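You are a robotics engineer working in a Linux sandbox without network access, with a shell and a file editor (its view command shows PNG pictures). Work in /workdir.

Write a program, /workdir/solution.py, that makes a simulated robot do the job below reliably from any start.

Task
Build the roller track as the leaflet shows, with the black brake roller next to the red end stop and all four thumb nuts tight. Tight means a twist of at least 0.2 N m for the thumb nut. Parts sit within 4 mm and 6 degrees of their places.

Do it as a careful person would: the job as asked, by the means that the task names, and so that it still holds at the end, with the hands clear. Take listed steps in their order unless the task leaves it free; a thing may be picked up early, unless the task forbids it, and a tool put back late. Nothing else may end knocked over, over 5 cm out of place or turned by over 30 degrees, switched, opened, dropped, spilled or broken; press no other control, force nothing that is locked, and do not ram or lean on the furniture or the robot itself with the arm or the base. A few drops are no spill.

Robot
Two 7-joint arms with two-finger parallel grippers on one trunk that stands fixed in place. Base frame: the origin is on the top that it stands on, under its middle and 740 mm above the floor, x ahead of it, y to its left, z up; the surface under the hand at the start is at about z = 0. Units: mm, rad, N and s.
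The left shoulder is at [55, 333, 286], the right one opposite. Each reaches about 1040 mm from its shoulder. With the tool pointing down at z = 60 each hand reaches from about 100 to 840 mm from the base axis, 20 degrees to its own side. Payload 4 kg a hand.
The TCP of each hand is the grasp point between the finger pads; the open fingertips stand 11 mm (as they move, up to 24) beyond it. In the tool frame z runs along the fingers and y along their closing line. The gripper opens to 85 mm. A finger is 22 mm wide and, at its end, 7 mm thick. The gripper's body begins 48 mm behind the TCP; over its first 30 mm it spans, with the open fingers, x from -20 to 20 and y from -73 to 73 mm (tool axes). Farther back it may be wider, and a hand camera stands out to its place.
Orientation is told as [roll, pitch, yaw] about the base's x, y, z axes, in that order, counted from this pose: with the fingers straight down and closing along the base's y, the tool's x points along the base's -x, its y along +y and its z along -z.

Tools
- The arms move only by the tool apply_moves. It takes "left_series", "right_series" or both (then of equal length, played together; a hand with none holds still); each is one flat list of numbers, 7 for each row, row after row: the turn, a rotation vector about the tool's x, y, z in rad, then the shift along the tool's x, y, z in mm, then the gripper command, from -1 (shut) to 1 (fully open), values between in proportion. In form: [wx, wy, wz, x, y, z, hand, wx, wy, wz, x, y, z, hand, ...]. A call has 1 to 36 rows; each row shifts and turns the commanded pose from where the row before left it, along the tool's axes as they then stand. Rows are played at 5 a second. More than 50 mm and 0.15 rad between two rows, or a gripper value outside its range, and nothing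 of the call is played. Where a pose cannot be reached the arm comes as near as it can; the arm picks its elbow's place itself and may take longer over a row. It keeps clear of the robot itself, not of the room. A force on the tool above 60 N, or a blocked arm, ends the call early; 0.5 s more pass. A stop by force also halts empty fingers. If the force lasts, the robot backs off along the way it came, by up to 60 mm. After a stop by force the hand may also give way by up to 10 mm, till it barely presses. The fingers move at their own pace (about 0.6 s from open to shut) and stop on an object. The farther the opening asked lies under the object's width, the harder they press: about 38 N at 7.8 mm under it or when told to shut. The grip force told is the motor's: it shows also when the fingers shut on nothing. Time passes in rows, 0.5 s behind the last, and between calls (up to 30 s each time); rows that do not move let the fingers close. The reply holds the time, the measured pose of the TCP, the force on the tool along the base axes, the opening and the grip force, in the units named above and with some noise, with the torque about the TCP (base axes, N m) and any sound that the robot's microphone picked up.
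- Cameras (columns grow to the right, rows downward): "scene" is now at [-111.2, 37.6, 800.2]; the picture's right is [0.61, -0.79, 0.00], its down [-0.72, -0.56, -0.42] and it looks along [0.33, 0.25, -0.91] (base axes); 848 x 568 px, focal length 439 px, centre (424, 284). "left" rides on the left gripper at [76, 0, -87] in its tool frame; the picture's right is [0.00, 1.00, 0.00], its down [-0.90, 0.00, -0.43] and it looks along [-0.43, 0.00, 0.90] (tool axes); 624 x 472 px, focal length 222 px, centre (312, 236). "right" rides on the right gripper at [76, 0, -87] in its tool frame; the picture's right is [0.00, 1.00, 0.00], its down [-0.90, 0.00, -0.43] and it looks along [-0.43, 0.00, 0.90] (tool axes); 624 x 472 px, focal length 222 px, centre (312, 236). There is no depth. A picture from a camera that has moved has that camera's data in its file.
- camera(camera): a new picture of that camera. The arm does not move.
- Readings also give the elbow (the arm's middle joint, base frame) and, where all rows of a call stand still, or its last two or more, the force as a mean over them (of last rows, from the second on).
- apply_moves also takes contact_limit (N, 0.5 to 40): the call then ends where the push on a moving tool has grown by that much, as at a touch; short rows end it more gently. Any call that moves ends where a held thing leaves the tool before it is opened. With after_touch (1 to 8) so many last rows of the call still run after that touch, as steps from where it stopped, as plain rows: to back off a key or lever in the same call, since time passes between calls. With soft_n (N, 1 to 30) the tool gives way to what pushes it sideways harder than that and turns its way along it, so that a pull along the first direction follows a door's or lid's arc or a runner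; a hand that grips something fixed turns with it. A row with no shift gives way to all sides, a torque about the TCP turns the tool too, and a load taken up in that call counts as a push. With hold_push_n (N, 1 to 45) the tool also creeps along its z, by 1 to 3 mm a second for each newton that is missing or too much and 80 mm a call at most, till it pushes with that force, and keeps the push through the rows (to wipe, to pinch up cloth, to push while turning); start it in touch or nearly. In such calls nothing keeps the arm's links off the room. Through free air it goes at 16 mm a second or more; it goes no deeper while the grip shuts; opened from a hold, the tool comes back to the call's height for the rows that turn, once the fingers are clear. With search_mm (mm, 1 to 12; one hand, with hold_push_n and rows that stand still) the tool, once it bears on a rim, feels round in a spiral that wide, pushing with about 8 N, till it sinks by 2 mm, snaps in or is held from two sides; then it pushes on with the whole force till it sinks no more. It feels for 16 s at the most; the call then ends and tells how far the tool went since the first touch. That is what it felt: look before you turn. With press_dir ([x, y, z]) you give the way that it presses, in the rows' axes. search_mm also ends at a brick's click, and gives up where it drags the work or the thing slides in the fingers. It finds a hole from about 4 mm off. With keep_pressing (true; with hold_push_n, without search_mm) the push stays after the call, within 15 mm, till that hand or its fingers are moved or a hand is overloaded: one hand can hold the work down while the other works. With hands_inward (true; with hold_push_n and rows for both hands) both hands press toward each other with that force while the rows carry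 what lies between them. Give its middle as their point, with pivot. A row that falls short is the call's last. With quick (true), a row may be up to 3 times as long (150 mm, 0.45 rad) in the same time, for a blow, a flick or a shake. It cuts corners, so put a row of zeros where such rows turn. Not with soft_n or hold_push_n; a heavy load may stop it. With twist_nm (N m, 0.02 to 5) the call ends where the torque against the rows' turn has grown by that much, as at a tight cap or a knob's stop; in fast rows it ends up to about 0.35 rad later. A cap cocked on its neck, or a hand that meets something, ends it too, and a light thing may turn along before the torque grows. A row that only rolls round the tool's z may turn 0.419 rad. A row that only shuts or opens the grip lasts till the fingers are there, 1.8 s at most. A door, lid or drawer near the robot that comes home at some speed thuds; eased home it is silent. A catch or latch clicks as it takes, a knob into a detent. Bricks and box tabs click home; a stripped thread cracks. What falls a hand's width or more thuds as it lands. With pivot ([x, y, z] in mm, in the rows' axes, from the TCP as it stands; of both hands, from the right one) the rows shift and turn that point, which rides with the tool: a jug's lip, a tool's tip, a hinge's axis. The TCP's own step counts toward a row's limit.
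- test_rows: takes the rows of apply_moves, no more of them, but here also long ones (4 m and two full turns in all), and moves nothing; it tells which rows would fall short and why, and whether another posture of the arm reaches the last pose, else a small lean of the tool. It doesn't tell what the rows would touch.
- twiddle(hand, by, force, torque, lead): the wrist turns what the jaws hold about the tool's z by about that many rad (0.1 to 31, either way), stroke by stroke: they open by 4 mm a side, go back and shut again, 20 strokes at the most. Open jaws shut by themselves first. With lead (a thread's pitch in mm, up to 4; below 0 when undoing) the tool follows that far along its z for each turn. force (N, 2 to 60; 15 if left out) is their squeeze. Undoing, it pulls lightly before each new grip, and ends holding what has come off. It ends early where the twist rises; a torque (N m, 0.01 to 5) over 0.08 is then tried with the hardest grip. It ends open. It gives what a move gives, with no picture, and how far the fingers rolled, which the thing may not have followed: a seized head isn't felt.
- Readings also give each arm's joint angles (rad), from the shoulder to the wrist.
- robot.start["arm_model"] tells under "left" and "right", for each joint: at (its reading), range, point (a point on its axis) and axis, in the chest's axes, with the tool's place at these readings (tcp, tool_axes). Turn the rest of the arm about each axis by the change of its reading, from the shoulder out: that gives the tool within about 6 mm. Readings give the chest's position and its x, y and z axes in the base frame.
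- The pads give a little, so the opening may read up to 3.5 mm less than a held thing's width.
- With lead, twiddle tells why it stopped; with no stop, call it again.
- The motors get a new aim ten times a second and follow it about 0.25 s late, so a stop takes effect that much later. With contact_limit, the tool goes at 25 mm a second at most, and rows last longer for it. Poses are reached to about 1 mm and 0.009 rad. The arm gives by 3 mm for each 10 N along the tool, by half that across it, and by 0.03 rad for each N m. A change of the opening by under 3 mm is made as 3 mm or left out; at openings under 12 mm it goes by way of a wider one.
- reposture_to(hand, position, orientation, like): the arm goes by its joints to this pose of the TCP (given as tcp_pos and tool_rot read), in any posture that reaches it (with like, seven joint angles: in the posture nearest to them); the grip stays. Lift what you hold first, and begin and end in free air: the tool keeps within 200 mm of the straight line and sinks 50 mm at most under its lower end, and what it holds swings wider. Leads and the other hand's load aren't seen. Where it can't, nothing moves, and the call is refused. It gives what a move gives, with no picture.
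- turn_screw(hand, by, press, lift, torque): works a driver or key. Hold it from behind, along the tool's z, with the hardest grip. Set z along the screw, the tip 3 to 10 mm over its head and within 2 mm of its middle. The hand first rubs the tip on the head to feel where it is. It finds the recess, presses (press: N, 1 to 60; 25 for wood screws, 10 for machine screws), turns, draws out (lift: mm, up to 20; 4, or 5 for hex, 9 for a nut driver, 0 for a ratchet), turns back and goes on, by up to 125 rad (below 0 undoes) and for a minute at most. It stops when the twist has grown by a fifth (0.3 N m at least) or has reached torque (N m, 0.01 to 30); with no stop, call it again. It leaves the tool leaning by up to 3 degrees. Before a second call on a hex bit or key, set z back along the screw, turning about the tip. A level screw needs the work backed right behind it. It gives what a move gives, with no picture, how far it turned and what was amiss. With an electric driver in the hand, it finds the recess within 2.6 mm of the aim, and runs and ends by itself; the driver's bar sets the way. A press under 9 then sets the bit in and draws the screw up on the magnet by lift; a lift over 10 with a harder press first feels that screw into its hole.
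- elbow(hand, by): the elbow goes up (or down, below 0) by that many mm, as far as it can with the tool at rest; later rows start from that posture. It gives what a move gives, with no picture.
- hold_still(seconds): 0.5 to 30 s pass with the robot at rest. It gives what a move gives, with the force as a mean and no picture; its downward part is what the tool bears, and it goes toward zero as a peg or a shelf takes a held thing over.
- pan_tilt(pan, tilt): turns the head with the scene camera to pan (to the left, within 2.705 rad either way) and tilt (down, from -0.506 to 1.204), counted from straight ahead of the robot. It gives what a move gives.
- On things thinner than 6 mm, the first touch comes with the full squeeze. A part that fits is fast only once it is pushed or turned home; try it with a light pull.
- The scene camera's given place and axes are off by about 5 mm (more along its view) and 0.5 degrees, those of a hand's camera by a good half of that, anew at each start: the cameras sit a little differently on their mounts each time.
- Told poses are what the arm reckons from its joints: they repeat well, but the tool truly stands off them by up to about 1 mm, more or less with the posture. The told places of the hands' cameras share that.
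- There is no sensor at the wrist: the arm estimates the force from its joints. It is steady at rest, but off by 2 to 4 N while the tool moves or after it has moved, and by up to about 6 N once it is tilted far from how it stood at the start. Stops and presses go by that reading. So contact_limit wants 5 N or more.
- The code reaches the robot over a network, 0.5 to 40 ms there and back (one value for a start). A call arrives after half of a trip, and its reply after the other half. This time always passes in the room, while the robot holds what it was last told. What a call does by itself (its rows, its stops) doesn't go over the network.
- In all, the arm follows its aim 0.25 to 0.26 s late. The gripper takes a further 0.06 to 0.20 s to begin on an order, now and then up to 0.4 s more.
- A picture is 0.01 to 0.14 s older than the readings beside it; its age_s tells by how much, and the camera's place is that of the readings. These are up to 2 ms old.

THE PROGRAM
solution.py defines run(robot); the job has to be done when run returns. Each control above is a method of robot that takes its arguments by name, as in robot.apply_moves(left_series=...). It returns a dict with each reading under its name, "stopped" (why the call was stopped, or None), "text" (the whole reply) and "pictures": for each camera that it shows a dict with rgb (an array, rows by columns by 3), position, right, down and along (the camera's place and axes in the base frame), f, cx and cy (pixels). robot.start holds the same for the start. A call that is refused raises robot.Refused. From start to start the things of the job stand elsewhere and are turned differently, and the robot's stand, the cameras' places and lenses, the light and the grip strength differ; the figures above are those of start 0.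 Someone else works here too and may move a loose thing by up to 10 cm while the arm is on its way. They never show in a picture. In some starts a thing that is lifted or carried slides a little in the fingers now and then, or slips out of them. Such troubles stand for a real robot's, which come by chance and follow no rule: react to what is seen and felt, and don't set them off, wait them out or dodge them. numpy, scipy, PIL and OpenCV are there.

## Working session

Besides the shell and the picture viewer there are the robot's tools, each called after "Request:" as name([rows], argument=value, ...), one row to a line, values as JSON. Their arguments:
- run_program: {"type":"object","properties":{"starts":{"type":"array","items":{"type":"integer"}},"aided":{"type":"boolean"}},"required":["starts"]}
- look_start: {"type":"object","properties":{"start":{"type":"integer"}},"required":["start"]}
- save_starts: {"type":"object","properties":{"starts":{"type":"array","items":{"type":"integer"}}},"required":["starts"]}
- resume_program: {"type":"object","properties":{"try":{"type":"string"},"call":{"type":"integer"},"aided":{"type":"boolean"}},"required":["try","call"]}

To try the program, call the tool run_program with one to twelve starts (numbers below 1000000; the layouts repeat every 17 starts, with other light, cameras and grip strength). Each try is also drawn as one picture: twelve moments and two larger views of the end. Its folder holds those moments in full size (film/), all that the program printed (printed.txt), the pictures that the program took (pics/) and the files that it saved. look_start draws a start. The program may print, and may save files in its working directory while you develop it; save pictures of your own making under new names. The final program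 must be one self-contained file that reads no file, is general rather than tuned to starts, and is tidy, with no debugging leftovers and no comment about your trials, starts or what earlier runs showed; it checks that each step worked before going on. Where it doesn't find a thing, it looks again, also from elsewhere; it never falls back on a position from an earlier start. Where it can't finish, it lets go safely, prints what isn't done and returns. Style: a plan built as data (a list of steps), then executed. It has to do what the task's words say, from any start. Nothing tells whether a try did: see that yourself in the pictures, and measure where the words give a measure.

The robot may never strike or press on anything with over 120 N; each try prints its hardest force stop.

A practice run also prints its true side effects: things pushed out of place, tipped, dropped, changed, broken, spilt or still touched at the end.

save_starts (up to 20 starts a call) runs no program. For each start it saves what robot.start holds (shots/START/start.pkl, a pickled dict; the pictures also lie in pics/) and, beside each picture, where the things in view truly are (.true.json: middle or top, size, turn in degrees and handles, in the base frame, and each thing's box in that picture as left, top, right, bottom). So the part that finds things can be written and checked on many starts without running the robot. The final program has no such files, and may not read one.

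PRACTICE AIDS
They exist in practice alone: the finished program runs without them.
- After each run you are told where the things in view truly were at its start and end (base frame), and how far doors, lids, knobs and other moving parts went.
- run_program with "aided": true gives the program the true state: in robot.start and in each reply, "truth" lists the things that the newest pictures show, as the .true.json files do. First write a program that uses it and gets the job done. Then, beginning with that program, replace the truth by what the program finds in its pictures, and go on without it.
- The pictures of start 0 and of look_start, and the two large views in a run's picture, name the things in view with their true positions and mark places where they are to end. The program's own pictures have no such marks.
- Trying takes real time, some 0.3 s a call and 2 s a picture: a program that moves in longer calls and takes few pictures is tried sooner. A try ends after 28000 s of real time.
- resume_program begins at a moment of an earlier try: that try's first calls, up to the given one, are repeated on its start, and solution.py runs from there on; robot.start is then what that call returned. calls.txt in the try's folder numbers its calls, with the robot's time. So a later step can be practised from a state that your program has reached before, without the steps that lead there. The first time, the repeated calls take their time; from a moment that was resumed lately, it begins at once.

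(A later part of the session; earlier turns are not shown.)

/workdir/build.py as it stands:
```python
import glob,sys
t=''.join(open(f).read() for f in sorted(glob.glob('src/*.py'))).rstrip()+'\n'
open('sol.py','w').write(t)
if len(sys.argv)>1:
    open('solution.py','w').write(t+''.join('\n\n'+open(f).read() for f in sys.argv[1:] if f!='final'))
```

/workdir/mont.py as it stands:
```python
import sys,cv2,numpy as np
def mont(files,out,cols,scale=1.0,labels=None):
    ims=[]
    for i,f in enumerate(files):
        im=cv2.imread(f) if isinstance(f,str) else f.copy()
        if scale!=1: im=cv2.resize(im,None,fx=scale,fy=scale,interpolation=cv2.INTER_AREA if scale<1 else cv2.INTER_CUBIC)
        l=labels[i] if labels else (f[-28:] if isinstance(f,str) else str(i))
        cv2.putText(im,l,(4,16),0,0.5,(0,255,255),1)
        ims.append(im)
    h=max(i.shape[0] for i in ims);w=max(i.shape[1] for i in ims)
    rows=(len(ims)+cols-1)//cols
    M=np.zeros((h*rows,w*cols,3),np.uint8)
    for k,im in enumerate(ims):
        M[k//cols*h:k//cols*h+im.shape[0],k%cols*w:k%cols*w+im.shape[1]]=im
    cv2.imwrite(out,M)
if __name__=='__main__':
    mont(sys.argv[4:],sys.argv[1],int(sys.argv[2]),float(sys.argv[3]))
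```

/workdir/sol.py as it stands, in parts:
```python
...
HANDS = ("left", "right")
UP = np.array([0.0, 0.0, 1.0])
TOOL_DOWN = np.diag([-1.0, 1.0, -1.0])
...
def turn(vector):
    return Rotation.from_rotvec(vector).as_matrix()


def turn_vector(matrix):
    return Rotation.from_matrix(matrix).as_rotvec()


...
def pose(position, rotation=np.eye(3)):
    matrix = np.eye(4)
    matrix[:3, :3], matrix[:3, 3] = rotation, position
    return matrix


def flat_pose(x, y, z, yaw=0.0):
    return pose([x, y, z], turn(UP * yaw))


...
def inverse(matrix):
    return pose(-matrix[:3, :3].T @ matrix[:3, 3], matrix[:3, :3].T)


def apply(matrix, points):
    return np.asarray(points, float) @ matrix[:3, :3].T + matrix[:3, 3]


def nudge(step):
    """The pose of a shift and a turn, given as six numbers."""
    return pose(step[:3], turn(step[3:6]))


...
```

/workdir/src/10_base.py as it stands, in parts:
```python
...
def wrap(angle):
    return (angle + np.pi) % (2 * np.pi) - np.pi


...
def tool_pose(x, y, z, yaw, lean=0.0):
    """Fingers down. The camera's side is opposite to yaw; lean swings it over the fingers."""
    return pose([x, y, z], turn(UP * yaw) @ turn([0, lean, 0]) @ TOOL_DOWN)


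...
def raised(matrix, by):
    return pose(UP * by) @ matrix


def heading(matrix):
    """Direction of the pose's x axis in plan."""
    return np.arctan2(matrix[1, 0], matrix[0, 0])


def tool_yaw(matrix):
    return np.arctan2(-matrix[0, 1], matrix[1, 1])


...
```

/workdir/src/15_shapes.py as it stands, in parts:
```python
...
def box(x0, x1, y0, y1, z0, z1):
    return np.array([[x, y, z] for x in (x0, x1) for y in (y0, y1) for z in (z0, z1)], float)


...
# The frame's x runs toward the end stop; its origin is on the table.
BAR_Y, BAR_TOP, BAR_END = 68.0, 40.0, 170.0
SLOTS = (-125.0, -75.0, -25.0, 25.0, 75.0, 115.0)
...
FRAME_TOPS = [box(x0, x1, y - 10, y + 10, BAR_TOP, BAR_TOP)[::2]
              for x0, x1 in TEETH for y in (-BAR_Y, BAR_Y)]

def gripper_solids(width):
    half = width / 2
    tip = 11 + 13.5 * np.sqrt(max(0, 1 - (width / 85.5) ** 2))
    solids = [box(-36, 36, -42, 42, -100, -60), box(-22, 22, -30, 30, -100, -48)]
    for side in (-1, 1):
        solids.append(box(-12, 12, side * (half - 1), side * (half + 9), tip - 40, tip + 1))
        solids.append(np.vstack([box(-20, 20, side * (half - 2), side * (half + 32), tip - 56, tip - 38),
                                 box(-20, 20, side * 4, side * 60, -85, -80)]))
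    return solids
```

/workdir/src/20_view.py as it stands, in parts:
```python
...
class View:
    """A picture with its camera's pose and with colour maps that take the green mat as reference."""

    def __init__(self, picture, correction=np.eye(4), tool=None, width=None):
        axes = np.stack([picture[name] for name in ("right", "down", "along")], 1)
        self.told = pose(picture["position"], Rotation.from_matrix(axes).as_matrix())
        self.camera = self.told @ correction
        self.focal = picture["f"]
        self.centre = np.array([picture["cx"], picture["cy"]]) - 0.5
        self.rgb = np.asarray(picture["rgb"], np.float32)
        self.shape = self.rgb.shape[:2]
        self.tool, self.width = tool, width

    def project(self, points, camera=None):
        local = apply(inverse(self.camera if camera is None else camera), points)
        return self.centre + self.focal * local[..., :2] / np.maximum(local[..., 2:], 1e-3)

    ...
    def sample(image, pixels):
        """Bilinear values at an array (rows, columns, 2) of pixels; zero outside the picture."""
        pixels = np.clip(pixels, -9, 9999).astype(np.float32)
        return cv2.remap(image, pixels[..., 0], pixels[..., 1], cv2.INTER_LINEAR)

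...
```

```bash
cd /workdir; tail -n +2 runs/006_start13/printed.txt | awk '{a[NR]=$0} END{n=NR/3; for(i=1;i<=n;i++) printf "%-52s %-42s %s\n",a[i],substr(a[i+n],11),substr(a[i+2*n],11)}'
```

```text
far        [0.3 0.2 0.6] [-4  2 -1] 5.1               [ 0.2  0.3 -0.5] [ 3  2 -1] 29.5           [-0.4  0.1  0. ] [2 2 0] 53.6
zero       [-0.1  0.4  0.2] [ 0  2 -1] 6.0            [ 0.3  0.4 -0.3] [2 2 1] 30.4              [-0.3 -0.2  0.1] [2 0 4] 54.5
dz10       [ 0.1 -0.1  0.3] [-2  2  1] 6.8            [-0.   0.4 -0.1] [2 2 1] 31.3              [-0.7  0.6  0. ] [0 0 4] 55.2
yawwig     [0.  0.1 0.2] [-2  2  3] 7.7               [-0.   0.5  0.1] [2 2 2] 32.2              [-0.6 -0.   0.2] [2 0 1] 56.1
wig2       [ 0.2 -0.1 -0.4] [ 0  2 -1] 9.2            [-0.1  0.5  0.1] [2 0 2] 33.5              [-0.5 -0.   0.5] [2 0 1] 57.5
wig3       [ 0.1 -0.1  0. ] [ 0  2 -1] 10.5           [-0.1  0.4 -0.2] [2 0 1] 34.9              [-0.9 -0.1  0.1] [1 0 3] 58.8
slow       [0.4 0.3 0.3] [ 0  2 -1] 11.4              [-0.   0.   0.1] [ 2  0 -1] 35.8           [-0.2 -0.1  0.1] [ 1 -2  3] 59.7
slow2      [0.1 0.9 0.3] [ 0  2 -1] 12.9              [-0.2  0.5  0.2] [2 0 0] 37.3              [-0.3  0.1 -0.1] [ 1 -2  3] 61.2
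up         [ 0.3  0.1 -0.6] [ 2  2 -1] 13.8           [-0.   0.3 -0.1] [ 4  2 -1] 38.0           [-0.6  0.1 -0.2] [2 2 1] 62.0
y.002      [ 0.3  0.1 -0.2] [ 0  2 -3] 14.6           [-0.   0.3 -0.2] [ 2  0 -3] 38.8           [-0.5  0.3  0.2] [2 0 1] 62.7
y.002      [ 0.3  0.1 -0.2] [ 0  2 -5] 15.3           [-0.   0.3 -0.1] [ 2  0 -5] 39.5           [-0.6  0.3  0.3] [ 2  0 -1] 63.4
y.002      [ 0.2  0.1 -0.3] [0 2 2] 16.0              [-0.   0.3 -0.2] [ 2  0 -7] 40.2           [-0.6  0.3  0.2] [ 2  0 -3] 64.2
y.002      [ 0.4  0.1 -0.2] [0 2 0] 16.7              [-0.   0.3 -0.2] [2 0 2] 41.0              [-0.6  0.3  0.2] [ 2  0 -5] 64.9
y.002      [ 0.3  0.1 -0.2] [ 0  2 -2] 17.4           [-0.   0.3 -0.1] [ 2  0 -2] 41.7           [-0.6  0.2  0.3] [2 0 1] 65.6
y.002      [ 0.3  0.1 -0.2] [ 0  2 -4] 18.2           [ 0.   0.3 -0.2] [ 2  0 -4] 42.4           [-0.6  0.3  0.3] [ 2  0 -1] 66.3
y.002z     [-0.5  0.6  0.5] [0 2 3] 18.9              [0.1 0.3 0.2] [ 2  0 -6] 43.1              [-0.1  0.3 -0.4] [ 2  0 -3] 67.0
y.002z     [-0.3  0.3  0.3] [2 2 1] 19.6              [ 0.   0.1 -0.3] [2 0 2] 43.9              [-0.6  0.2  0. ] [ 2 -2 -5] 67.8
y.002z     [-0.3  0.1 -0.2] [ 2  2 -1] 20.4           [-0.4  0.3 -0.2] [2 0 0] 44.6              [-0.6  0.1 -0.2] [ 2  0 -7] 68.5
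y.002z     [-0.3  0.5  0. ] [ 0  2 -3] 21.1           [-0.4  0.  -0.4] [ 2  0 -2] 45.3           [-0.4  0.3 -0.6] [ 2 -2  0] 69.2
x.4        [-0.7  0.4  0. ] [ 2  2 -3] 21.8           [-0.8  0.  -0.6] [ 2  0 -3] 46.0           [-0.7  0.2 -0.7] [2 0 0] 70.0
x.4        [0.3 0.3 0.1] [ 2  2 -3] 22.5              [-0.1  0.  -0.7] [ 2  0 -2] 46.8           [ 0.5  0.1 -0.6] [2 0 0] 70.7
x.4        [-0.2  0.2  0. ] [ 2  2 -3] 23.2           [-0.6  0.  -0.6] [ 1  0 -4] 47.5           [-0.1  0.1 -0.5] [2 0 0] 71.4
x.4        [-0.5  0.3  0. ] [ 2  2 -3] 24.0           [ 0.3 -0.1 -0.4] [ 1  0 -2] 48.2           [-0.5  0.1 -0.5] [2 0 0] 72.1
up         [-0.7  0.8 -0.4] [ 2  2 -3] 24.7           [ 0.   0.5 -0.7] [ 1  2 -2] 48.9           [-0.5  0.3 -0.4] [2 0 0] 72.8
hold       [-0.3  0.9  0.1] [ 2  2 -3] 27.2           [-0.2  0.4 -0.3] [ 2  0 -4] 51.5           [-0.5  0.5 -0.3] [2 0 0] 75.4
```

```bash
cd /workdir; cat > src/40_fit.py <<'E'
# ---------------------------------------------------------------- fitting outlines

def hulls_of(view, solids, placed, camera=None):
    """For each convex solid in front of the camera: its outline's corners in the model and in pixels."""
    to_camera = inverse(view.camera if camera is None else camera) @ placed
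    for solid in solids:
        if apply(to_camera, solid)[:, 2].min() > 15:
            pixels = view.project(apply(placed, solid), camera)
            order = cv2.convexHull(pixels.astype(np.float32), returnPoints=False)[:, 0]
            yield solid[order], pixels[order]


def silhouette(view, things, grow=0):
    """Mask of (solids, pose) pairs."""
    mask = np.zeros(view.shape, np.float32)
    for solids, placed in things:
        for _, pixels in hulls_of(view, solids, placed):
            cv2.fillConvexPoly(mask, np.round(np.clip(pixels, -9999, 9999) * 8).astype(np.int32), 1, shift=3)
    return cv2.dilate(mask, np.ones((2 * grow + 1,) * 2, np.uint8)) if grow else mask


def outline(view, solids, placed, clear, spacing=3.0):
    """Points along the visible outline of a model, with their outward normals in the picture."""
    hulls = list(hulls_of(view, solids, placed))
    points, normals, owners = [np.zeros((0, 3))], [np.zeros((0, 2))], [np.zeros(0, int)]
    for index, (corners, pixels) in enumerate(hulls):
        sides = np.roll(pixels, -1, 0) - pixels
        lengths = np.hypot(*sides.T) + 1e-9
        marks = np.concatenate([[0], np.cumsum(lengths)])
        at = np.arange(spacing / 2, marks[-1], max(spacing, marks[-1] / 600))
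        side = np.searchsorted(marks, at) - 1
        share = ((at - marks[side]) / lengths[side])[:, None]
        points.append(corners[side] * (1 - share) + np.roll(corners, -1, 0)[side] * share)
        normals.append(sides[side, ::-1] * [1, -1] / lengths[side, None])
        owners.append(np.full(len(at), index))
    points, normals, owners = map(np.concatenate, (points, normals, owners))
    if not len(points):
        return points, normals
    at = view.project(apply(placed, points))
    keep = view.sample(clear, at[None])[0] > 0.99
    keep &= (at > 4).all(1) & (at < np.array(view.shape[::-1]) - 5).all(1)
    for index, (_, pixels) in enumerate(hulls):
        sides = np.roll(pixels, -1, 0) - pixels
        outward = sides[:, ::-1] * [1, -1] / (np.hypot(*sides.T)[:, None] + 1e-9)
        covered = ((at + normals) @ outward.T - (pixels * outward).sum(1)).max(1) < 0
        keep &= ~covered | (owners == index)
    return points[keep], normals[keep]


class Edges:
    """Where the outline of a model was met in one picture."""

    def __init__(self, view, solids, placed, colour, reach, hidden=None, alone=True):
        clear = view.free if hidden is None else view.free * (1 - hidden)
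        clear = cv2.erode(clear, np.ones((5, 5), np.uint8))
        points, normals = outline(view, solids, placed, clear)
        self.view, self.expected = view, len(points)
        self.points, self.normals, self.targets = points, normals, normals
        if not len(points):
            return
        steps = np.arange(-reach - 2.5, reach + 2.6, 0.5)
        pixels = view.project(apply(placed, points))
        lines = pixels[:, None] + steps[None, :, None] * normals[:, None]
        tint = view.sample(view.smooth, lines)
        slope = np.linalg.norm(tint[:, 6:-4] - tint[:, 4:-6], axis=2)
        member, shown = view.sample(colour, lines), view.sample(clear, lines)
        inside, outside = member[:, 1:-9], member[:, 9:-1]
        score = np.sqrt(slope) * inside * (1 - outside * (1.0 if alone else 0.6)) * shown[:, 5:-5]
        score *= 1 - 0.4 * (steps[5:-5] / reach) ** 2
        rows, best = np.arange(len(points)), score.argmax(1)
        good = score[rows, best] > 0.9
        last = slope.shape[1] - 2
        for _ in range(2):
            best = np.clip(best, 1, last)
            best = best + np.stack([slope[rows, best + k] for k in (-1, 0, 1)]).argmax(0) - 1
        best = np.clip(best, 1, last)
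        left, middle, right = (slope[rows, best + k] for k in (-1, 0, 1))
        fine = np.clip(0.5 * (left - right) / np.minimum(left - 2 * middle + right, -1e-6), -1, 1)
        found = pixels + (steps[5:-5][best] + 0.5 * fine)[:, None] * normals
        self.points, self.normals, self.targets = points[good], normals[good], found[good]

    def misfit(self, placed, camera=None):
        return ((self.view.project(apply(placed, self.points), camera) - self.targets) * self.normals).sum(1)

    def hits(self, placed, camera=None):
        return int((np.abs(self.misfit(placed, camera)) < 1.0).sum())


def solve(misfit, spread, start, scale):
    """Robust least squares for parameters that are expected within spread of zero."""
    x = np.array(start, float) / spread
    for _ in range(5):
        residual = misfit(x * spread)
        slopes = np.stack([misfit((x + 1e-3 * unit) * spread) - residual for unit in np.eye(len(x))], 1) / 1e-3
        weight = 1 / (1 + (residual / scale) ** 2) ** 1.5
        x -= np.linalg.solve((slopes.T * weight) @ slopes + np.eye(len(x)), slopes.T @ (weight * residual) + x)
    return x * spread


def fit(view, model, guess, spread, reaches=(8, 5, 3, 2), hidden=None):
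    """Refine a pose. spread: six expected errors in the model's axes. Returns pose, hits and share of hits."""
    spread = np.maximum(spread, 1e-5)
    step, edges = np.zeros(6), []
    for reach in reaches:
        edges = [Edges(view, solids, guess @ nudge(step), getattr(view, colour), reach, hidden, colour != "metal")
                 for colour, solids in model]
        step = solve(lambda x: np.concatenate([e.misfit(guess @ nudge(x)) for e in edges]), spread, step, reach / 3)
    placed = guess @ nudge(step)
    hits = sum(e.hits(placed) for e in edges)
    return placed, hits, hits / max(1, sum(e.expected for e in edges))


def calibrate(views, frame):
    """Find the error of a hand camera's mount together with the frame's pose, from views of the frame."""
    spread = np.array([4, 4, 7, 0.008, 0.008, 0.008, 20, 20, 0.1, 1e-4, 1e-4, 0.1]
                      + [0.05, 0.05, 0.05, 2e-4, 2e-4, 2e-4] * len(views))
    start = [view.camera for view in views]
    x, edges = np.zeros(len(spread)), []

    def cameras(x):
        return [camera @ nudge(x[:6]) @ nudge(x[12 + 6 * i:18 + 6 * i]) for i, camera in enumerate(start)]

    def misfit(x):
        placed = frame @ nudge(x[6:12])
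        return np.concatenate([e.misfit(placed, camera) for e, camera in zip(edges, cameras(x))])

    for reach in (10, 8, 5, 3, 2, 2):
        edges = [Edges(view, FRAME_TOPS, frame @ nudge(x[6:12]), view.metal, reach, alone=False) for view in views]
        x = solve(misfit, spread, x, reach / 3)
        for view, camera in zip(views, cameras(x)):
            view.camera = camera
    share = (np.abs(misfit(x)) < 1).sum() / max(1, sum(e.expected for e in edges))
    for view, camera in zip(views, start):
        view.camera = camera
    return nudge(x[:6]), frame @ nudge(x[6:12]), share


E
python3 - <<'E'
import re
t=open('/workdir/src/15_shapes.py').read()
t=t[:t.index('def gripper_solids')]+'''# The hand camera in the tool's axes, as it is meant to be mounted.
MOUNT = pose([76.2, 0, -86.5], turn([0, -0.4448, 0]) @ turn([0, 0, np.pi / 2]))


def finger_tip(width):
    """How far the fingertips stand beyond the TCP."""
    return np.sqrt(57.5 ** 2 - (width / 2 - 5.7) ** 2) - 33


def gripper_solids(width):
    half, tip = width / 2, finger_tip(width)
    solids = [box(-38, 38, -22, 22, -80, -66), box(-30, 30, -38, 38, -80, -64)]
    for side in (-1, 1):
        def link(x, y0, y1, z0, z1):
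            return box(-x, x, side * y0, side * y1, z0, z1)
        solids += [link(11.5, half - 0.5, half + 8, tip - 38, tip + 0.5),
                   np.vstack([link(14, half, half + 12, tip - 34, tip - 30),
                              link(14, half, half + 32, tip - 57, tip - 46)]),
                   np.vstack([link(20, half, half + 14, tip - 46, tip - 39), link(20, 6, 22, -78, -76)]),
                   np.vstack([link(14, half + 10, half + 32, tip - 57, tip - 46), link(14, 25, 69, -88, -66)])]
    return solids


'''
open('/workdir/src/15_shapes.py','w').write(t)
t=open('/workdir/src/20_view.py').read()
a=t.index('    def __init__');b=t.index('        self.focal')
t=t[:a]+'''    def __init__(self, picture, tcp=None, width=None, mount=MOUNT):
        """A hand's picture comes with the TCP's position, the opening and the camera's true mount."""
        axes = Rotation.from_matrix(np.stack([picture[name] for name in ("right", "down", "along")], 1))
        self.camera, self.tool, self.width = pose(picture["position"], axes.as_matrix()), None, width
        if tcp is not None:
            self.tool = pose(tcp, axes.as_matrix() @ MOUNT[:3, :3].T)
            self.camera = self.tool @ mount
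'''+t[b:].replace("        self.tool, self.width = tool, width\n","")
open('/workdir/src/20_view.py','w').write(t)
E
python3 build.py; cat > dv.py <<'E'
from sol import *
import pickle,json,time,glob
from mont import mont
np.set_printoptions(precision=2,suppress=True,linewidth=200)
def L(f): return pickle.load(open(f,'rb'))
def LV(f,h,mount=MOUNT):
    c=L(f);return View(c,c['st'][h+'_tcp_pos'],c['st'][h+'_width'],mount)
def draw(v,things,box=None,s=2,grip=False,pts=()):
    im=cv2.resize(np.ascontiguousarray(v.rgb[...,::-1]).astype(np.uint8),None,fx=s,fy=s,interpolation=cv2.INTER_CUBIC)
    for solids,P in things:
        p,n=outline(v,solids,P,v.free,2.5)
        if len(p):
            for q in v.project(apply(P,p)): cv2.circle(im,tuple(np.round((q+.5)*s-.5).astype(int)),0 if s<4 else 1,(255,0,255),-1)
    for q in pts: cv2.circle(im,tuple(np.round((np.array(q)+.5)*s-.5).astype(int)),1,(0,255,255),-1)
    if grip:
        c,_=cv2.findContours(cv2.resize(v.free,None,fx=s,fy=s,interpolation=0).astype(np.uint8),cv2.RETR_LIST,cv2.CHAIN_APPROX_NONE);cv2.drawContours(im,c,-1,(0,0,255),1)
    if box: im=im[box[1]*s:box[3]*s,box[0]*s:box[2]*s]
    return im
def p6(T): return np.r_[T[:3,3],1000*turn_vector(T[:3,:3])]
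E
cat > t2.py <<'E'
from dv import *
f=flat_pose(252,26,0,-np.pi/2)
A=[LV(f'runs/003_start13/fr{i}.pkl','left') for i in range(7)]
B=[LV(f'runs/005_start13/cal{i}.pkl','left') for i in range(6)]
for nm,V in (('A',A),('B',B),('AB',A+B),('B024',B[0::2]),('B135',B[1::2]),('B04',B[0:5:4])):
    t=time.time();c,fr,sh=calibrate(V,f);print(nm,p6(c),p6(fr),round(sh,2),round(time.time()-t,1))
    if nm=='AB': C,FR=c,fr
print(calibrate(B,f@nudge([0,0,0,0,0,np.pi]))[2])
res=[]
for v in A+B:
    v.camera=v.camera@C
    P,h,s=fit(v,[('metal',FRAME_TOPS)],FR,[2,2,2,1e-4,1e-4,.01],(3,2));print(p6(inverse(FR)@P),h,round(s,2))
    e=Edges(v,FRAME_TOPS,P,v.metal,2,alone=False);m=e.misfit(P);res+=[(p,x) for p,x in zip(e.points,m/v.focal*np.linalg.norm(v.camera[:3,3]-apply(P,e.points),axis=1))]
import collections
D=collections.defaultdict(list)
for p,x in res:
    k=('y',round(abs(p[1]))) if min(abs(abs(p[1])-58),abs(abs(p[1])-78))<1e-6 else ('x',round(p[0]))
    D[k].append(x)
print({k:round(float(np.median(v)),2) for k,v in sorted(D.items())})
pickle.dump((C,FR),open('c13.pkl','wb'))
mont([draw(B[2],[(FRAME_TOPS,FR)],(60,120,560,472),2,True),draw(LV('runs/005_start13/w28.pkl','left',MOUNT@C),[(FRAME_TOPS,FR)],(60,120,560,472),2,True)],'v/a.png',2)
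E
python3 t2.py
```

```text
A [ -1.38  -0.26  -5.81 -15.83   6.34   0.59] [  255.7     21.75    -0.03    -0.      -0.   -1568.56] 0.65 1.0
B [-1.83  2.09 -5.06 -1.75  5.03  1.21] [  254.39    21.26    -0.02    -0.01     0.02 -1570.24] 0.8 0.7
AB [ -1.42  -0.84  -5.31 -12.79   2.68  -0.93] [  254.9     20.99    -0.04    -0.01     0.05 -1569.68] 0.72 2.2
B024 [-1.15  1.87 -5.22 -3.    2.95  0.51] [  254.25    20.83    -0.      -0.       0.   -1570.24] 0.8 0.2
B135 [-1.42  0.9  -4.98 -4.62  1.86  2.36] [  255.02    21.58    -0.      -0.       0.01 -1571.94] 0.79 0.2
B04 [-1.75  0.34 -5.77 -7.17  4.42  1.04] [  254.07    21.18    -0.      -0.       0.   -1570.6 ] 0.72 0.1
0.7462148521989906
[ 0.19 -0.43 -0.9   0.   -0.   -0.5 ] 485 0.83
[ 0.23  0.07  0.24  0.   -0.    0.42] 565 0.78
[-0.83  0.14  0.14  0.    0.   -0.81] 224 0.7
[-0.34  0.08 -0.2   0.    0.01  2.11] 265 0.55
[ 0.09  0.39 -0.99  0.   -0.   -0.48] 282 0.83
[ 0.16  0.19 -0.38  0.02  0.01 -0.46] 292 0.58
[ 0.58 -0.11 -0.01  0.   -0.    0.08] 440 0.65
[-0.31 -0.55 -0.88 -0.   -0.    0.68] 331 0.76
[-0.54 -0.38  0.32 -0.   -0.    3.24] 347 0.81
[-0.06  0.03  1.43 -0.   -0.    0.14] 339 0.84
[-0.52  0.63  0.3  -0.01  0.01  0.19] 408 0.72
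[ 0.28 -0.93  0.48 -0.    0.   -1.  ] 333 0.78
[ 0.26  0.33  0.49  0.   -0.01 -2.17] 435 0.87
{('x', -170): 1.48, ('x', -130): -0.54, ('x', -120): 1.09, ('x', -80): -0.0, ('x', -70): 0.72, ('x', -30): 0.37, ('x', -20): 0.68, ('x', 20): 0.31, ('x', 30): 0.4, ('x', 70): 0.38, ('x', 80): 0.06, ('x', 110): 0.85, ('x', 120): -0.21, ('x', 170): 0.58, ('y', 58): -0.14, ('y', 78): -0.43}
```

View /workdir/v/a.png

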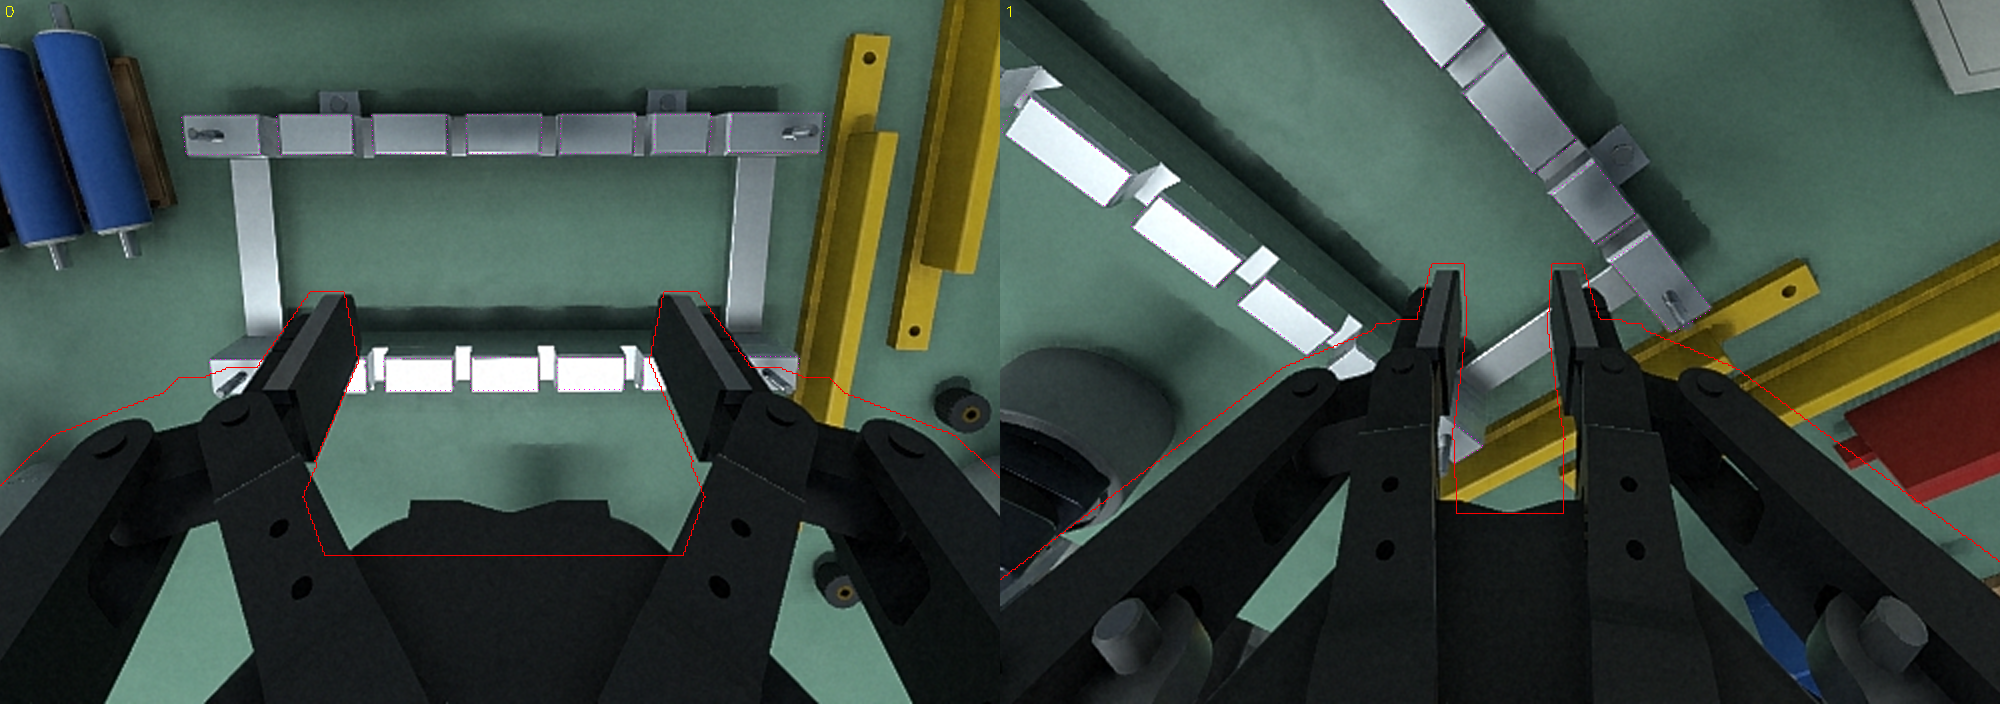

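```bash
cd /workdir; cat > t3.py <<'E'
from dv import *
import sol
def project(self, points, camera=None):
    local = apply(inverse(self.camera if camera is None else camera), points)
    p=local[..., :2] / np.maximum(local[..., 2:], 1e-3);r2=np.minimum((p**2).sum(-1,keepdims=True),4)
    return self.centre+K[2:4] + self.focal*(1+K[0]) * p*(1+K[1]*r2)
View.project=project
K=np.zeros(4)
C,FR=L('c13.pkl')
A=[LV(f'runs/003_start13/fr{i}.pkl','left') for i in range(7)]
B=[LV(f'runs/005_start13/cal{i}.pkl','left') for i in range(6)]
def cal(views,frame,free,pv=1):
    global K
    spread=np.array([4,4,7,.008,.008,.008,20,20,.5,1e-4,1e-4,.1]+list(free)+list(np.array([.05,.05,.05,2e-4,2e-4,2e-4])*pv)*len(views))
    start=[v.camera for v in views];x=np.zeros(len(spread));x[:6]=p6(C)*[1,1,1,1e-3,1e-3,1e-3]
    def cams(x):
        global K
        K=x[12:16];return [c@nudge(x[:6])@nudge(x[21+6*i:27+6*i]) for i,c in enumerate(start)]
    def mis(x):
        out=[]
        for e,c in zip(E,cams(x)):
            p=e.points.copy();p[:,0]*=1+x[16];p[:,1]+=np.sign(p[:,1])*x[17]+np.sign(p[:,1])*(np.abs(p[:,1])-68)/10*x[18]
            out.append(((e.view.project(apply(frame@nudge(x[6:12]),p),c)-e.targets)*e.normals).sum(1))
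        return np.concatenate(out)
    for reach in (5,3,2,2,2):
        for v,c in zip(views,cams(x)): v.camera=c
        E=[Edges(v,FRAME_TOPS,frame@nudge(x[6:12]),v.metal,reach,alone=False) for v in views]
        x=solve(mis,spread,x,reach/3)
    m=mis(x)
    for v,c in zip(views,start): v.camera=c
    print(p6(nudge(x[:6])),'z',x[8].round(2),'f,k1,c',np.round(x[12:14]*1000,1),x[14:16],'geo',x[16].round(4),x[17:19],'med',np.median(np.abs(m)).round(3),(np.abs(m)<.5).mean().round(3))
e=1e-7
for V in (A+B,A,B):
  for free in ([e]*9,[.03]+[e]*8,[e,.03]+[e]*7,[.03,.03]+[e]*7,[.03,.03,3,3]+[e]*5,[e,e,e,e,.01,1,1,e,e],[.03,.03,e,e,.01,1,1,e,e]): cal(V,FR,free,3)
  print()
E
python3 t3.py
```

```text
[-1.69  0.47 -5.07 -6.52  3.89  0.51] z -0.1 f,k1,c [ 0. -0.] [0. 0.] geo -0.0 [0. 0.] med 0.489 0.509
[-1.73  0.26 -6.18 -7.24  4.07  0.47] z -0.4 f,k1,c [9.4 0. ] [-0.  0.] geo -0.0 [0. 0.] med 0.453 0.543
[-1.78  0.25 -4.86 -7.44  4.26  0.75] z -0.19 f,k1,c [ 0.  -1.2] [0. 0.] geo -0.0 [0. 0.] med 0.485 0.514
[-1.75  0.25 -6.19 -7.28  4.16  0.5 ] z -0.41 f,k1,c [9.4 0.1] [-0.  0.] geo -0.0 [0. 0.] med 0.455 0.542
[ -2.13   1.98  -7.71 -13.39   4.26   1.31] z 0.41 f,k1,c [10.5 -0.5] [-0.27  3.3 ] geo -0.0 [0. 0.] med 0.446 0.542
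[-1.17  0.42 -6.79 -7.83  2.67 -0.2 ] z 0.1 f,k1,c [ 0. -0.] [-0. -0.] geo -0.002 [0.66 0.4 ] med 0.274 0.687
[-1.18  0.35 -7.   -8.03  2.7  -0.15] z -0.02 f,k1,c [ 2.2 -0.1] [-0. -0.] geo -0.0022 [0.65 0.4 ] med 0.283 0.678

[-0.69  3.43 -3.89 -9.29  5.78  1.4 ] z -0.31 f,k1,c [-0.  0.] [0. 0.] geo -0.0 [0. 0.] med 0.467 0.517
[ -0.38   3.26  -3.78 -10.73   4.97   2.12] z -0.27 f,k1,c [-1.6 -0. ] [0. 0.] geo -0.0 [0. 0.] med 0.518 0.487
[-0.73  3.47 -3.92 -9.3   5.86  1.39] z -0.32 f,k1,c [-0.   0.3] [0. 0.] geo -0.0 [0. 0.] med 0.463 0.516
[-0.76  3.57 -3.73 -9.64  5.89  1.42] z -0.34 f,k1,c [-1.1  0.4] [0. 0.] geo -0.0 [0. 0.] med 0.476 0.515
[ -0.42   2.75  -5.4  -16.01   5.36   1.06] z -0.02 f,k1,c [-1.5 -0. ] [1.23 3.54] geo -0.0 [0. 0.] med 0.415 0.54
[ 0.43  1.32 -6.51 -8.33  3.28 -0.5 ] z 0.2 f,k1,c [0. 0.] [-0. -0.] geo -0.0017 [0.6  0.42] med 0.336 0.624
[ 0.38  1.12 -6.91 -8.58  3.27 -0.49] z 0.15 f,k1,c [ 2.6 -0. ] [-0. -0.] geo -0.0018 [0.6  0.41] med 0.35 0.623

[-1.51  1.25 -4.36 -3.83  3.18  1.19] z -0.32 f,k1,c [-0. -0.] [-0.  0.] geo -0.0 [0. 0.] med 0.446 0.552
[-1.51  1.47 -3.72 -3.02  3.17  1.08] z -0.21 f,k1,c [-4.2 -0. ] [-0.  0.] geo -0.0 [0. 0.] med 0.449 0.544
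[-1.44  0.37 -4.12 -6.67  2.71  1.88] z -0.1 f,k1,c [-0.  -4.1] [-0.  0.] geo -0.0 [0. 0.] med 0.437 0.558
[-1.28  0.85 -2.03 -5.3   2.18  0.69] z -0.15 f,k1,c [-10.1  -5.4] [-0.  0.] geo -0.0 [0. 0.] med 0.46 0.535
[-2.83  1.45 -2.48 -6.37 -0.12  3.51] z -0.04 f,k1,c [-10.2  -5. ] [-2.12  0.64] geo -0.0 [0. 0.] med 0.435 0.552
[-1.07  1.17 -6.53 -5.11  2.66  0.14] z -0.16 f,k1,c [-0.  0.] [-0.  0.] geo -0.0023 [0.7  0.44] med 0.231 0.77
[-0.95  1.31 -6.55 -4.61  2.19 -0.48] z -0.11 f,k1,c [-1.   1.7] [-0. -0.] geo -0.002 [0.72 0.44] med 0.233 0.779
```

```bash
cd /workdir; sed -i 's/^BAR_Y, BAR_TOP, BAR_END = 68.0, 40.0, 170.0/BAR_Y, BAR_TOP, BAR_END = 69.0, 40.0, 169.5/' src/15_shapes.py
cat > src/50_arm.py <<'E'
# ---------------------------------------------------------------- arms

def between(a, b, step=40.0, angle=0.13):
    """Poses along the straight way from a to b, without a."""
    spin = turn_vector(a[:3, :3].T @ b[:3, :3])
    shift = b[:3, 3] - a[:3, 3]
    count = int(max(1, np.ceil(np.linalg.norm(shift) / step), np.ceil(np.linalg.norm(spin) / angle)))
    return [pose(a[:3, 3] + shift * k / count, a[:3, :3] @ turn(spin * k / count)) for k in range(1, count + 1)]


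class Arm:
    """One arm: its commanded pose, its readings and its camera."""

    def __init__(self, robot, name, readings):
        self.robot, self.name, self.readings = robot, name, readings
        self.side = 1 if name == "left" else -1
        axis = np.array(robot.start["arm_model"][name]["point"][0][:2] + [0.0])
        self.shoulder = axis + robot.start["chest position"]
        self.aim, self.opening, self.mount = self.tool, 85.0, MOUNT

    def reading(self, key):
        return self.readings[f"{self.name}_{key}"]

    @property
    def tool(self):
        return pose(self.reading("tcp_pos"), Rotation.from_euler("xyz", self.reading("tool_rot")).as_matrix() @ TOOL_DOWN)

    @property
    def width(self):
        return self.reading("width")

    def series(self, poses, start):
        rows = []
        for goal in poses:
            step = inverse(start) @ goal
            rows += [*turn_vector(step[:3, :3]), *step[:3, 3], float(np.clip(self.opening / 42.5 - 1, -1, 1))]
            start = goal
        return {f"{self.name}_series": [float(value) for value in rows]}

    def call(self, control, **arguments):
        """Use a control that leaves the hand at a pose of its own choosing."""
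        self.readings.update(getattr(self.robot, control)(**arguments))
        self.aim = self.tool
        return self.readings["stopped"]

    def play(self, poses, **options):
        """Pass through the poses, one a row. Returns why the arm stopped early, if it did."""
        for first in range(0, len(poses), 36):
            part = poses[first:first + 36]
            stopped = self.call("apply_moves", **self.series(part, self.aim), **options)
            if stopped:
                return stopped
            error = inverse(part[-1]) @ self.aim
            error = np.concatenate([error[:3, 3], turn_vector(error[:3, :3])])
            if np.linalg.norm(error[:3]) < 2.5 and np.linalg.norm(error[3:]) < 0.02 and "hold_push_n" not in options:
                self.aim = part[-1]
        return None

    def line(self, goal, step=40.0, **options):
        return self.play(between(self.aim, goal, step), **options)

    def grip(self, opening):
        self.opening = opening
        return self.play([self.aim])

    def settle(self, goal):
        """Come to a pose in free air as exactly as the joints allow: they only answer to steps of some size."""
        for _ in range(4):
            error = inverse(self.tool) @ goal
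            if np.linalg.norm(error[:2, 3]) < 0.5 and abs(error[2, 3]) < 1 \
                    and np.linalg.norm(turn_vector(error[:3, :3])) < 0.004:
                break
            target = self.aim @ error
            self.play(between(self.aim, target @ nudge([0, 0, -3, 0.02, 0.02, 0.03])) + [target] * 2)

    def look(self):
        picture = self.robot.camera(camera=self.name)["pictures"][self.name]
        return View(picture, self.reading("tcp_pos"), self.width, self.mount)

    # Around its shoulder the hand is placed by radius, bearing, height, yaw from the bearing, and two tilts.
    def polar(self, tool):
        x, y = tool[:2, 3] - self.shoulder[:2]
        bearing, yaw = wrap(np.arctan2(y, x)), tool_yaw(tool)
        tilt = turn_vector(turn(-UP * yaw) @ tool[:3, :3] @ TOOL_DOWN)
        return np.array([np.hypot(x, y), bearing, tool[2, 3], (yaw - bearing) % (2 * np.pi), *tilt[:2]])

    def polar_now(self):
        place = self.polar(self.aim)
        by_wrist = np.pi - self.side * self.reading("joint angles")[6]
        place[3] = by_wrist + wrap(place[3] - by_wrist)
        return place

    def from_polar(self, place):
        radius, bearing, z, spin, roll, pitch = place
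        x, y = self.shoulder[:2] + radius * np.array([np.cos(bearing), np.sin(bearing)])
        return pose([x, y, z], turn(UP * (bearing + spin)) @ turn([roll, pitch, 0]) @ TOOL_DOWN)

    def sweep(self, places, step=38.0, angle=0.125):
        """Poses along a way through polar places, without the first."""
        poses = []
        for a, b in zip(places, places[1:]):
            change = b - a
            length = np.linalg.norm([change[0], change[1] * max(a[0], b[0]), change[2]])
            count = int(max(1, np.ceil(length / step), np.ceil(np.linalg.norm([change[1] + change[3], *change[4:]]) / angle)))
            poses += [self.from_polar(a + change * k / count) for k in range(1, count + 1)]
        return poses


E
cat > dev.py <<'E'
import pickle as _pk
class Rec:
    def __init__(s,robot):
        s._r=robot;s.start=robot.start;s.Refused=robot.Refused;s.n=0;s.last={};s.truth=robot.start.get('truth')
    def __getattr__(s,name):
        def f(**k):
            r=getattr(s._r,name)(**k);s.n+=1
            if r.get('truth'): s.truth=r['truth']
            if name=='camera':
                d=dict(r['pictures'][k['camera']]);d['st']=dict(s.last);d['truth']=r.get('truth');d['cam']=k['camera']
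                d.pop('rgb');_pk.dump(d,open(f'c{s.n:04d}.pkl','wb'))
            elif name!='test_rows':
                s.last={a:b for a,b in r.items() if a not in('pictures','truth')}
                extra=[l for l in r['text'].split('\n') if not l.startswith(('time_s','left_','right_','chest','head','left joints','right joints'))]
                if extra: print(f'   [{s.n} {name} t={r.get("time_s")}]',' | '.join(extra))
            return r
        return f
np.set_printoptions(precision=2,suppress=True,linewidth=200)
def p6(T): return np.r_[T[:3,3],1000*turn_vector(T[:3,:3])].round(1)
E
cat > x1.py <<'E'
def run(robot):
    robot=Rec(robot);rd=dict(robot.start);A={h:Arm(robot,h,rd) for h in HANDS};Lf,Rt=A['left'],A['right']
    def go(a,T):
        s=a.play(a.sweep([a.polar_now(),a.polar(T)])+[T]);print(robot.n,'go',a.name,p6(inverse(T)@a.tool),s)
    def true(name,near):
        t=min((t for t in robot.truth if t['name']==name),key=lambda t:np.hypot(*(np.array(t['centre'][:2])-near)));print('  true',name,t['centre'],t['yaw'],t['tilt']);return t
    go(Rt,tool_pose(150,-720,380,-2))
    F=flat_pose(252,26,0,-np.pi/2)
    for a in (Lf,):
        V=[]
        for yaw in (0.6,2.,3.5,4.6):
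            go(a,tool_pose(255+30*np.cos(yaw),25+30*np.sin(yaw),150,yaw,.2));V.append(a.look())
        c,F,sh=calibrate(V,F);a.mount=MOUNT@c;print(p6(c),p6(F),sh)
    def down(a,T,lim=12):
        s=a.line(T,step=5,contact_limit=lim);print(robot.n,'down',p6(inverse(T)@a.tool),s,a.reading('contact_force'))
    def pickplace(a,G,P,w,name,pre=65,up=85,off=(0,0)):
        a.opening=85;go(a,raised(G,pre));a.look();a.grip(w);a.settle(raised(G,30));down(a,G);a.grip(0);print('grip',a.width,a.reading('finger_force'))
        a.line(raised(G,up),20);a.look();true(name,G[:2,3]);print(a.width,a.reading('contact_force'))
        go(a,raised(P,up-(P[2,3]-G[2,3])+10));a.line(raised(P,30));a.settle(raised(P,30));a.look();true(name,P[:2,3])
        down(a,raised(P,-2))
    def release(a,w,name):
        a.grip(w);a.line(raised(a.aim,80));a.grip(85);a.look();t=true(name,a.aim[:2,3]);print('  in frame',apply(inverse(F),t['centre']))
    fy=heading(F)
    for (x,y),u,off in (((324,253),-125,0),((317,295),-75,1.5),((296,423),-25,-2.5)):
        G=tool_pose(x,y,38,np.radians(9)+np.pi);p=apply(F,[u+off,0,46]);P=tool_pose(*p,fy-np.pi/2)
        pickplace(Lf,G,P,35,'track roller');release(Lf,36,'track roller')
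    go(Lf,tool_pose(300,-130,200,1.0))
    go(Lf,tool_pose(380,-230,90,-1.57,-.5));Lf.look()
    go(Lf,tool_pose(380,-230,200,-1.57,0))
    go(Lf,tool_pose(150,720,380,2))
    a=Rt;V=[]
    for yaw in (0.,-1.3,-2.6,-4):
        go(a,tool_pose(255+30*np.cos(yaw),25+30*np.sin(yaw),150,yaw,.2));V.append(a.look())
    c,F,sh=calibrate(V,F);a.mount=MOUNT@c;print(p6(c),p6(F),sh);fy=heading(F)
    G=tool_pose(410,-323,54,np.radians(-1)+np.pi);p=apply(F,[115,0,54]);P=tool_pose(*p,fy-np.pi/2)
    pickplace(a,G,P,30,'end stop',up=100);release(a,30,'end stop')
    G=tool_pose(351+45,-252-1.6,37,np.radians(-2)+np.pi);p=apply(F,[-45,69,77]);P=tool_pose(*p,fy)
    pickplace(a,G,P,24,'guide rail',up=100);release(a,24,'guide rail')
    G=tool_pose(330,-345,130,np.pi);go(a,G)
    _pk.dump((F,Lf.mount,Rt.mount),open('state.pkl','wb'))
    go(a,tool_pose(150,-720,380,-2))
    a=Lf;go(a,tool_pose(300,0,200,1));G=tool_pose(265,-345,27,0);p=apply(F,[-152,69,62+27]);P=tool_pose(*p,np.pi/2)
    pickplace(a,G,P,42,'thumb nut',up=100)
    a.look();true('thumb nut',P[:2,3])
    a.call('apply_moves',**a.series([a.aim]*3,a.aim),hold_push_n=8,search_mm=4);print(robot.n,p6(a.tool),a.reading('contact_force'))
    a.look();true('thumb nut',P[:2,3])
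    for i in range(4):
        s=a.call('twiddle',hand='left',by=25,lead=1.0,torque=0.35);print(robot.n,p6(a.tool),s,a.width,a.reading('torque'));a.look();true('thumb nut',P[:2,3])
        if s: break
    a.opening=40;release(a,40,'thumb nut')
E
python3 build.py dev.py x1.py
```

```text
(no output)
```

Request:
run_program(starts=[13], aided=true)

```text
start 13: the program ran to its end; ended at 404 s after 159 calls; force stops 0; side effects: none; picture: runs/007_start13/film.png
truly, at the start (base frame, mm): track roller middle [296.0, 423.0, 22.0], turned 99.0 degrees; track roller middle [303.0, 380.0, 22.0], turned 99.0 degrees; track roller middle [317.0, 295.0, 22.0], turned 99.0 degrees; track roller middle [324.0, 253.0, 22.0], turned 99.0 degrees; brake roller middle [309.0, 343.0, 22.0], turned 99.0 degrees; end stop middle [410.0, -323.0, 26.0], turned -91.0 degrees; guide rail middle [217.0, -187.0, 16.0], turned -4.0 degrees; guide rail middle [351.0, -252.0, 16.0], turned -2.0 degrees; thumb nut middle [12.0, -216.0, 8.0], turned -61.0 degrees; thumb nut middle [145.0, -283.0, 8.0], turned 163.0 degrees; thumb nut middle [161.0, -351.0, 8.0], turned 99.0 degrees; thumb nut middle [265.0, -345.0, 8.0], turned 106.0 degrees; leaflet middle [559.0, 61.0, 133.0], turned -89.0 degrees; roller rest middle [310.0, 340.0, 6.0], turned -81.0 degrees
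truly, at the end (base frame, mm): track roller middle [256.0, 46.0, 30.0], turned 90.0 degrees; track roller middle [303.0, 380.0, 22.0], turned 99.0 degrees; track roller middle [255.0, 95.0, 30.0], turned 90.0 degrees; track roller middle [254.0, 145.0, 30.0], turned 90.0 degrees; brake roller middle [309.0, 343.0, 22.0], turned 99.0 degrees; end stop middle [256.0, -94.0, 40.0], turned -90.0 degrees; guide rail middle [217.0, -187.0, 16.0], turned -4.0 degrees; guide rail middle [323.0, 21.0, 56.0], turned 90.0 degrees; thumb nut middle [12.0, -216.0, 8.0], turned -61.0 degrees; thumb nut middle [145.0, -283.0, 8.0], turned 163.0 degrees; thumb nut middle [161.0, -351.0, 8.0], turned 99.0 degrees; thumb nut middle [323.0, 172.0, 56.0], turned 166.0 degrees; roller rest middle [310.0, 340.0, 6.0], turned -81.0 degrees; leaflet middle [601.0, 93.0, 133.0], turned -89.0 degrees; platen roller middle [179.0, -652.0, 17.0], turned 0.0 degrees; print head middle [255.0, -655.0, 19.0], turned -90.0 degrees
true end stop [256.0, -94.0, 40.0] -90.0 0
  in frame [114.51   0.94  40.  ]
112 go right [-0.2  0.8  0.  -0.  -2.  -3.3] None
116 down [-0.5  0.8  0.4 -3.  -2.   1.7] None [1.6, 0.1, 0.3]
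grip 12.0 36.0
  true guide rail [351.0, -252.0, 117.0] -2.0 0
12.0 [1.9, -0.3, -1.2]
120 go right [ 0.5 -0.4 -0.1  8.  -3.  -0.5] None
  true guide rail [324.0, 22.0, 86.0] 90.0 0
   [127 apply_moves t=177.0] stopped in row 7 (right hand): the force on the tool changed by as much as was asked; the commanded pose now lies on the row's line, as far along as the tool got
127 down [-0.4 -0.4 -8.8  0.  -3.   2.5] stopped in row 7 (right hand): the force on the tool changed by as much as was asked; the commanded pose now lies on the row's line, as far along as the tool got [2.3, -1.6, 0.1]
  true guide rail [323.0, 21.0, 56.0] 90.0 0
  in frame [-0.4  68.09 56.  ]
132 go right [ 0.2 -0.2 -0.8  0.   0.   1.6] None
133 go right [ 1.1  1.2 -0.5  2.   2.   2. ] None
134 go left [ 0.4 -1.2  0.3  0.   2.  -5. ] None
135 go left [-1.9 -0.6  0.6 -2.   0.  -3. ] None
139 down [-1.7 -0.7  0.4 -2.   4.  -4. ] None [0.9, -0.3, 0.0]
grip 25.5 35.7
  true thumb nut [265.0, -345.0, 108.0] 107.0 0
25.5 [0.3, 0.1, -0.3]
143 go left [ 0.3 -1.  -1.  -2.   0.  -1.2] None
  true thumb nut [324.0, 171.0, 102.0] -163.0 0
146 down [ 0.3 -0.6 -0.2 -2.   0.  -0.2] None [-0.1, 0.2, 0.1]
  true thumb nut [324.0, 171.0, 69.0] -163.0 0
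   [148 apply_moves t=215.8] the left tool went since the first touch: [-1.8, 1.6, -7.3] | stopped in row 3 (left hand): it sank and bears again, or is held from two sides; the commanded pose is now the measured one
148 [  322.7   173.8    79.5  2213.9 -2217.9     7.7] [1.5, -0.9, 0.6]
  true thumb nut [323.0, 172.0, 62.0] -160.0 0
   [150 twiddle t=278.3] fingers rolled: 15.533 | strokes: 6
150 [ 322.8  172.9   77.  2020.9 2404.1  -15.5] None 38.1 [0.16, 0.03, 0.3]
  true thumb nut [323.0, 172.0, 60.0] 32.0 0
   [152 twiddle t=337.4] fingers rolled: 12.566 | strokes: 5
152 [  323.6   172.     76.2 -2029.3 -2397.      9. ] None 38.1 [-0.03, -0.04, 0.24]
  true thumb nut [323.0, 172.0, 58.0] 31.0 0
   [154 twiddle t=400.2] fingers rolled: 9.756 | strokes: 6 | stopped: the twist at the wrist rose to the torque asked for
154 [  322.5   172.3    74.6  1414.9 -2782.3    -3.3] the twist at the wrist rose to the torque asked for 38.1 [0.02, -0.05, 0.22]
  true thumb nut [323.0, 172.0, 56.0] 166.0 0
  true thumb nut [323.0, 172.0, 56.0] 166.0 0
  in frame [-151.4    68.29   56.  ]
```

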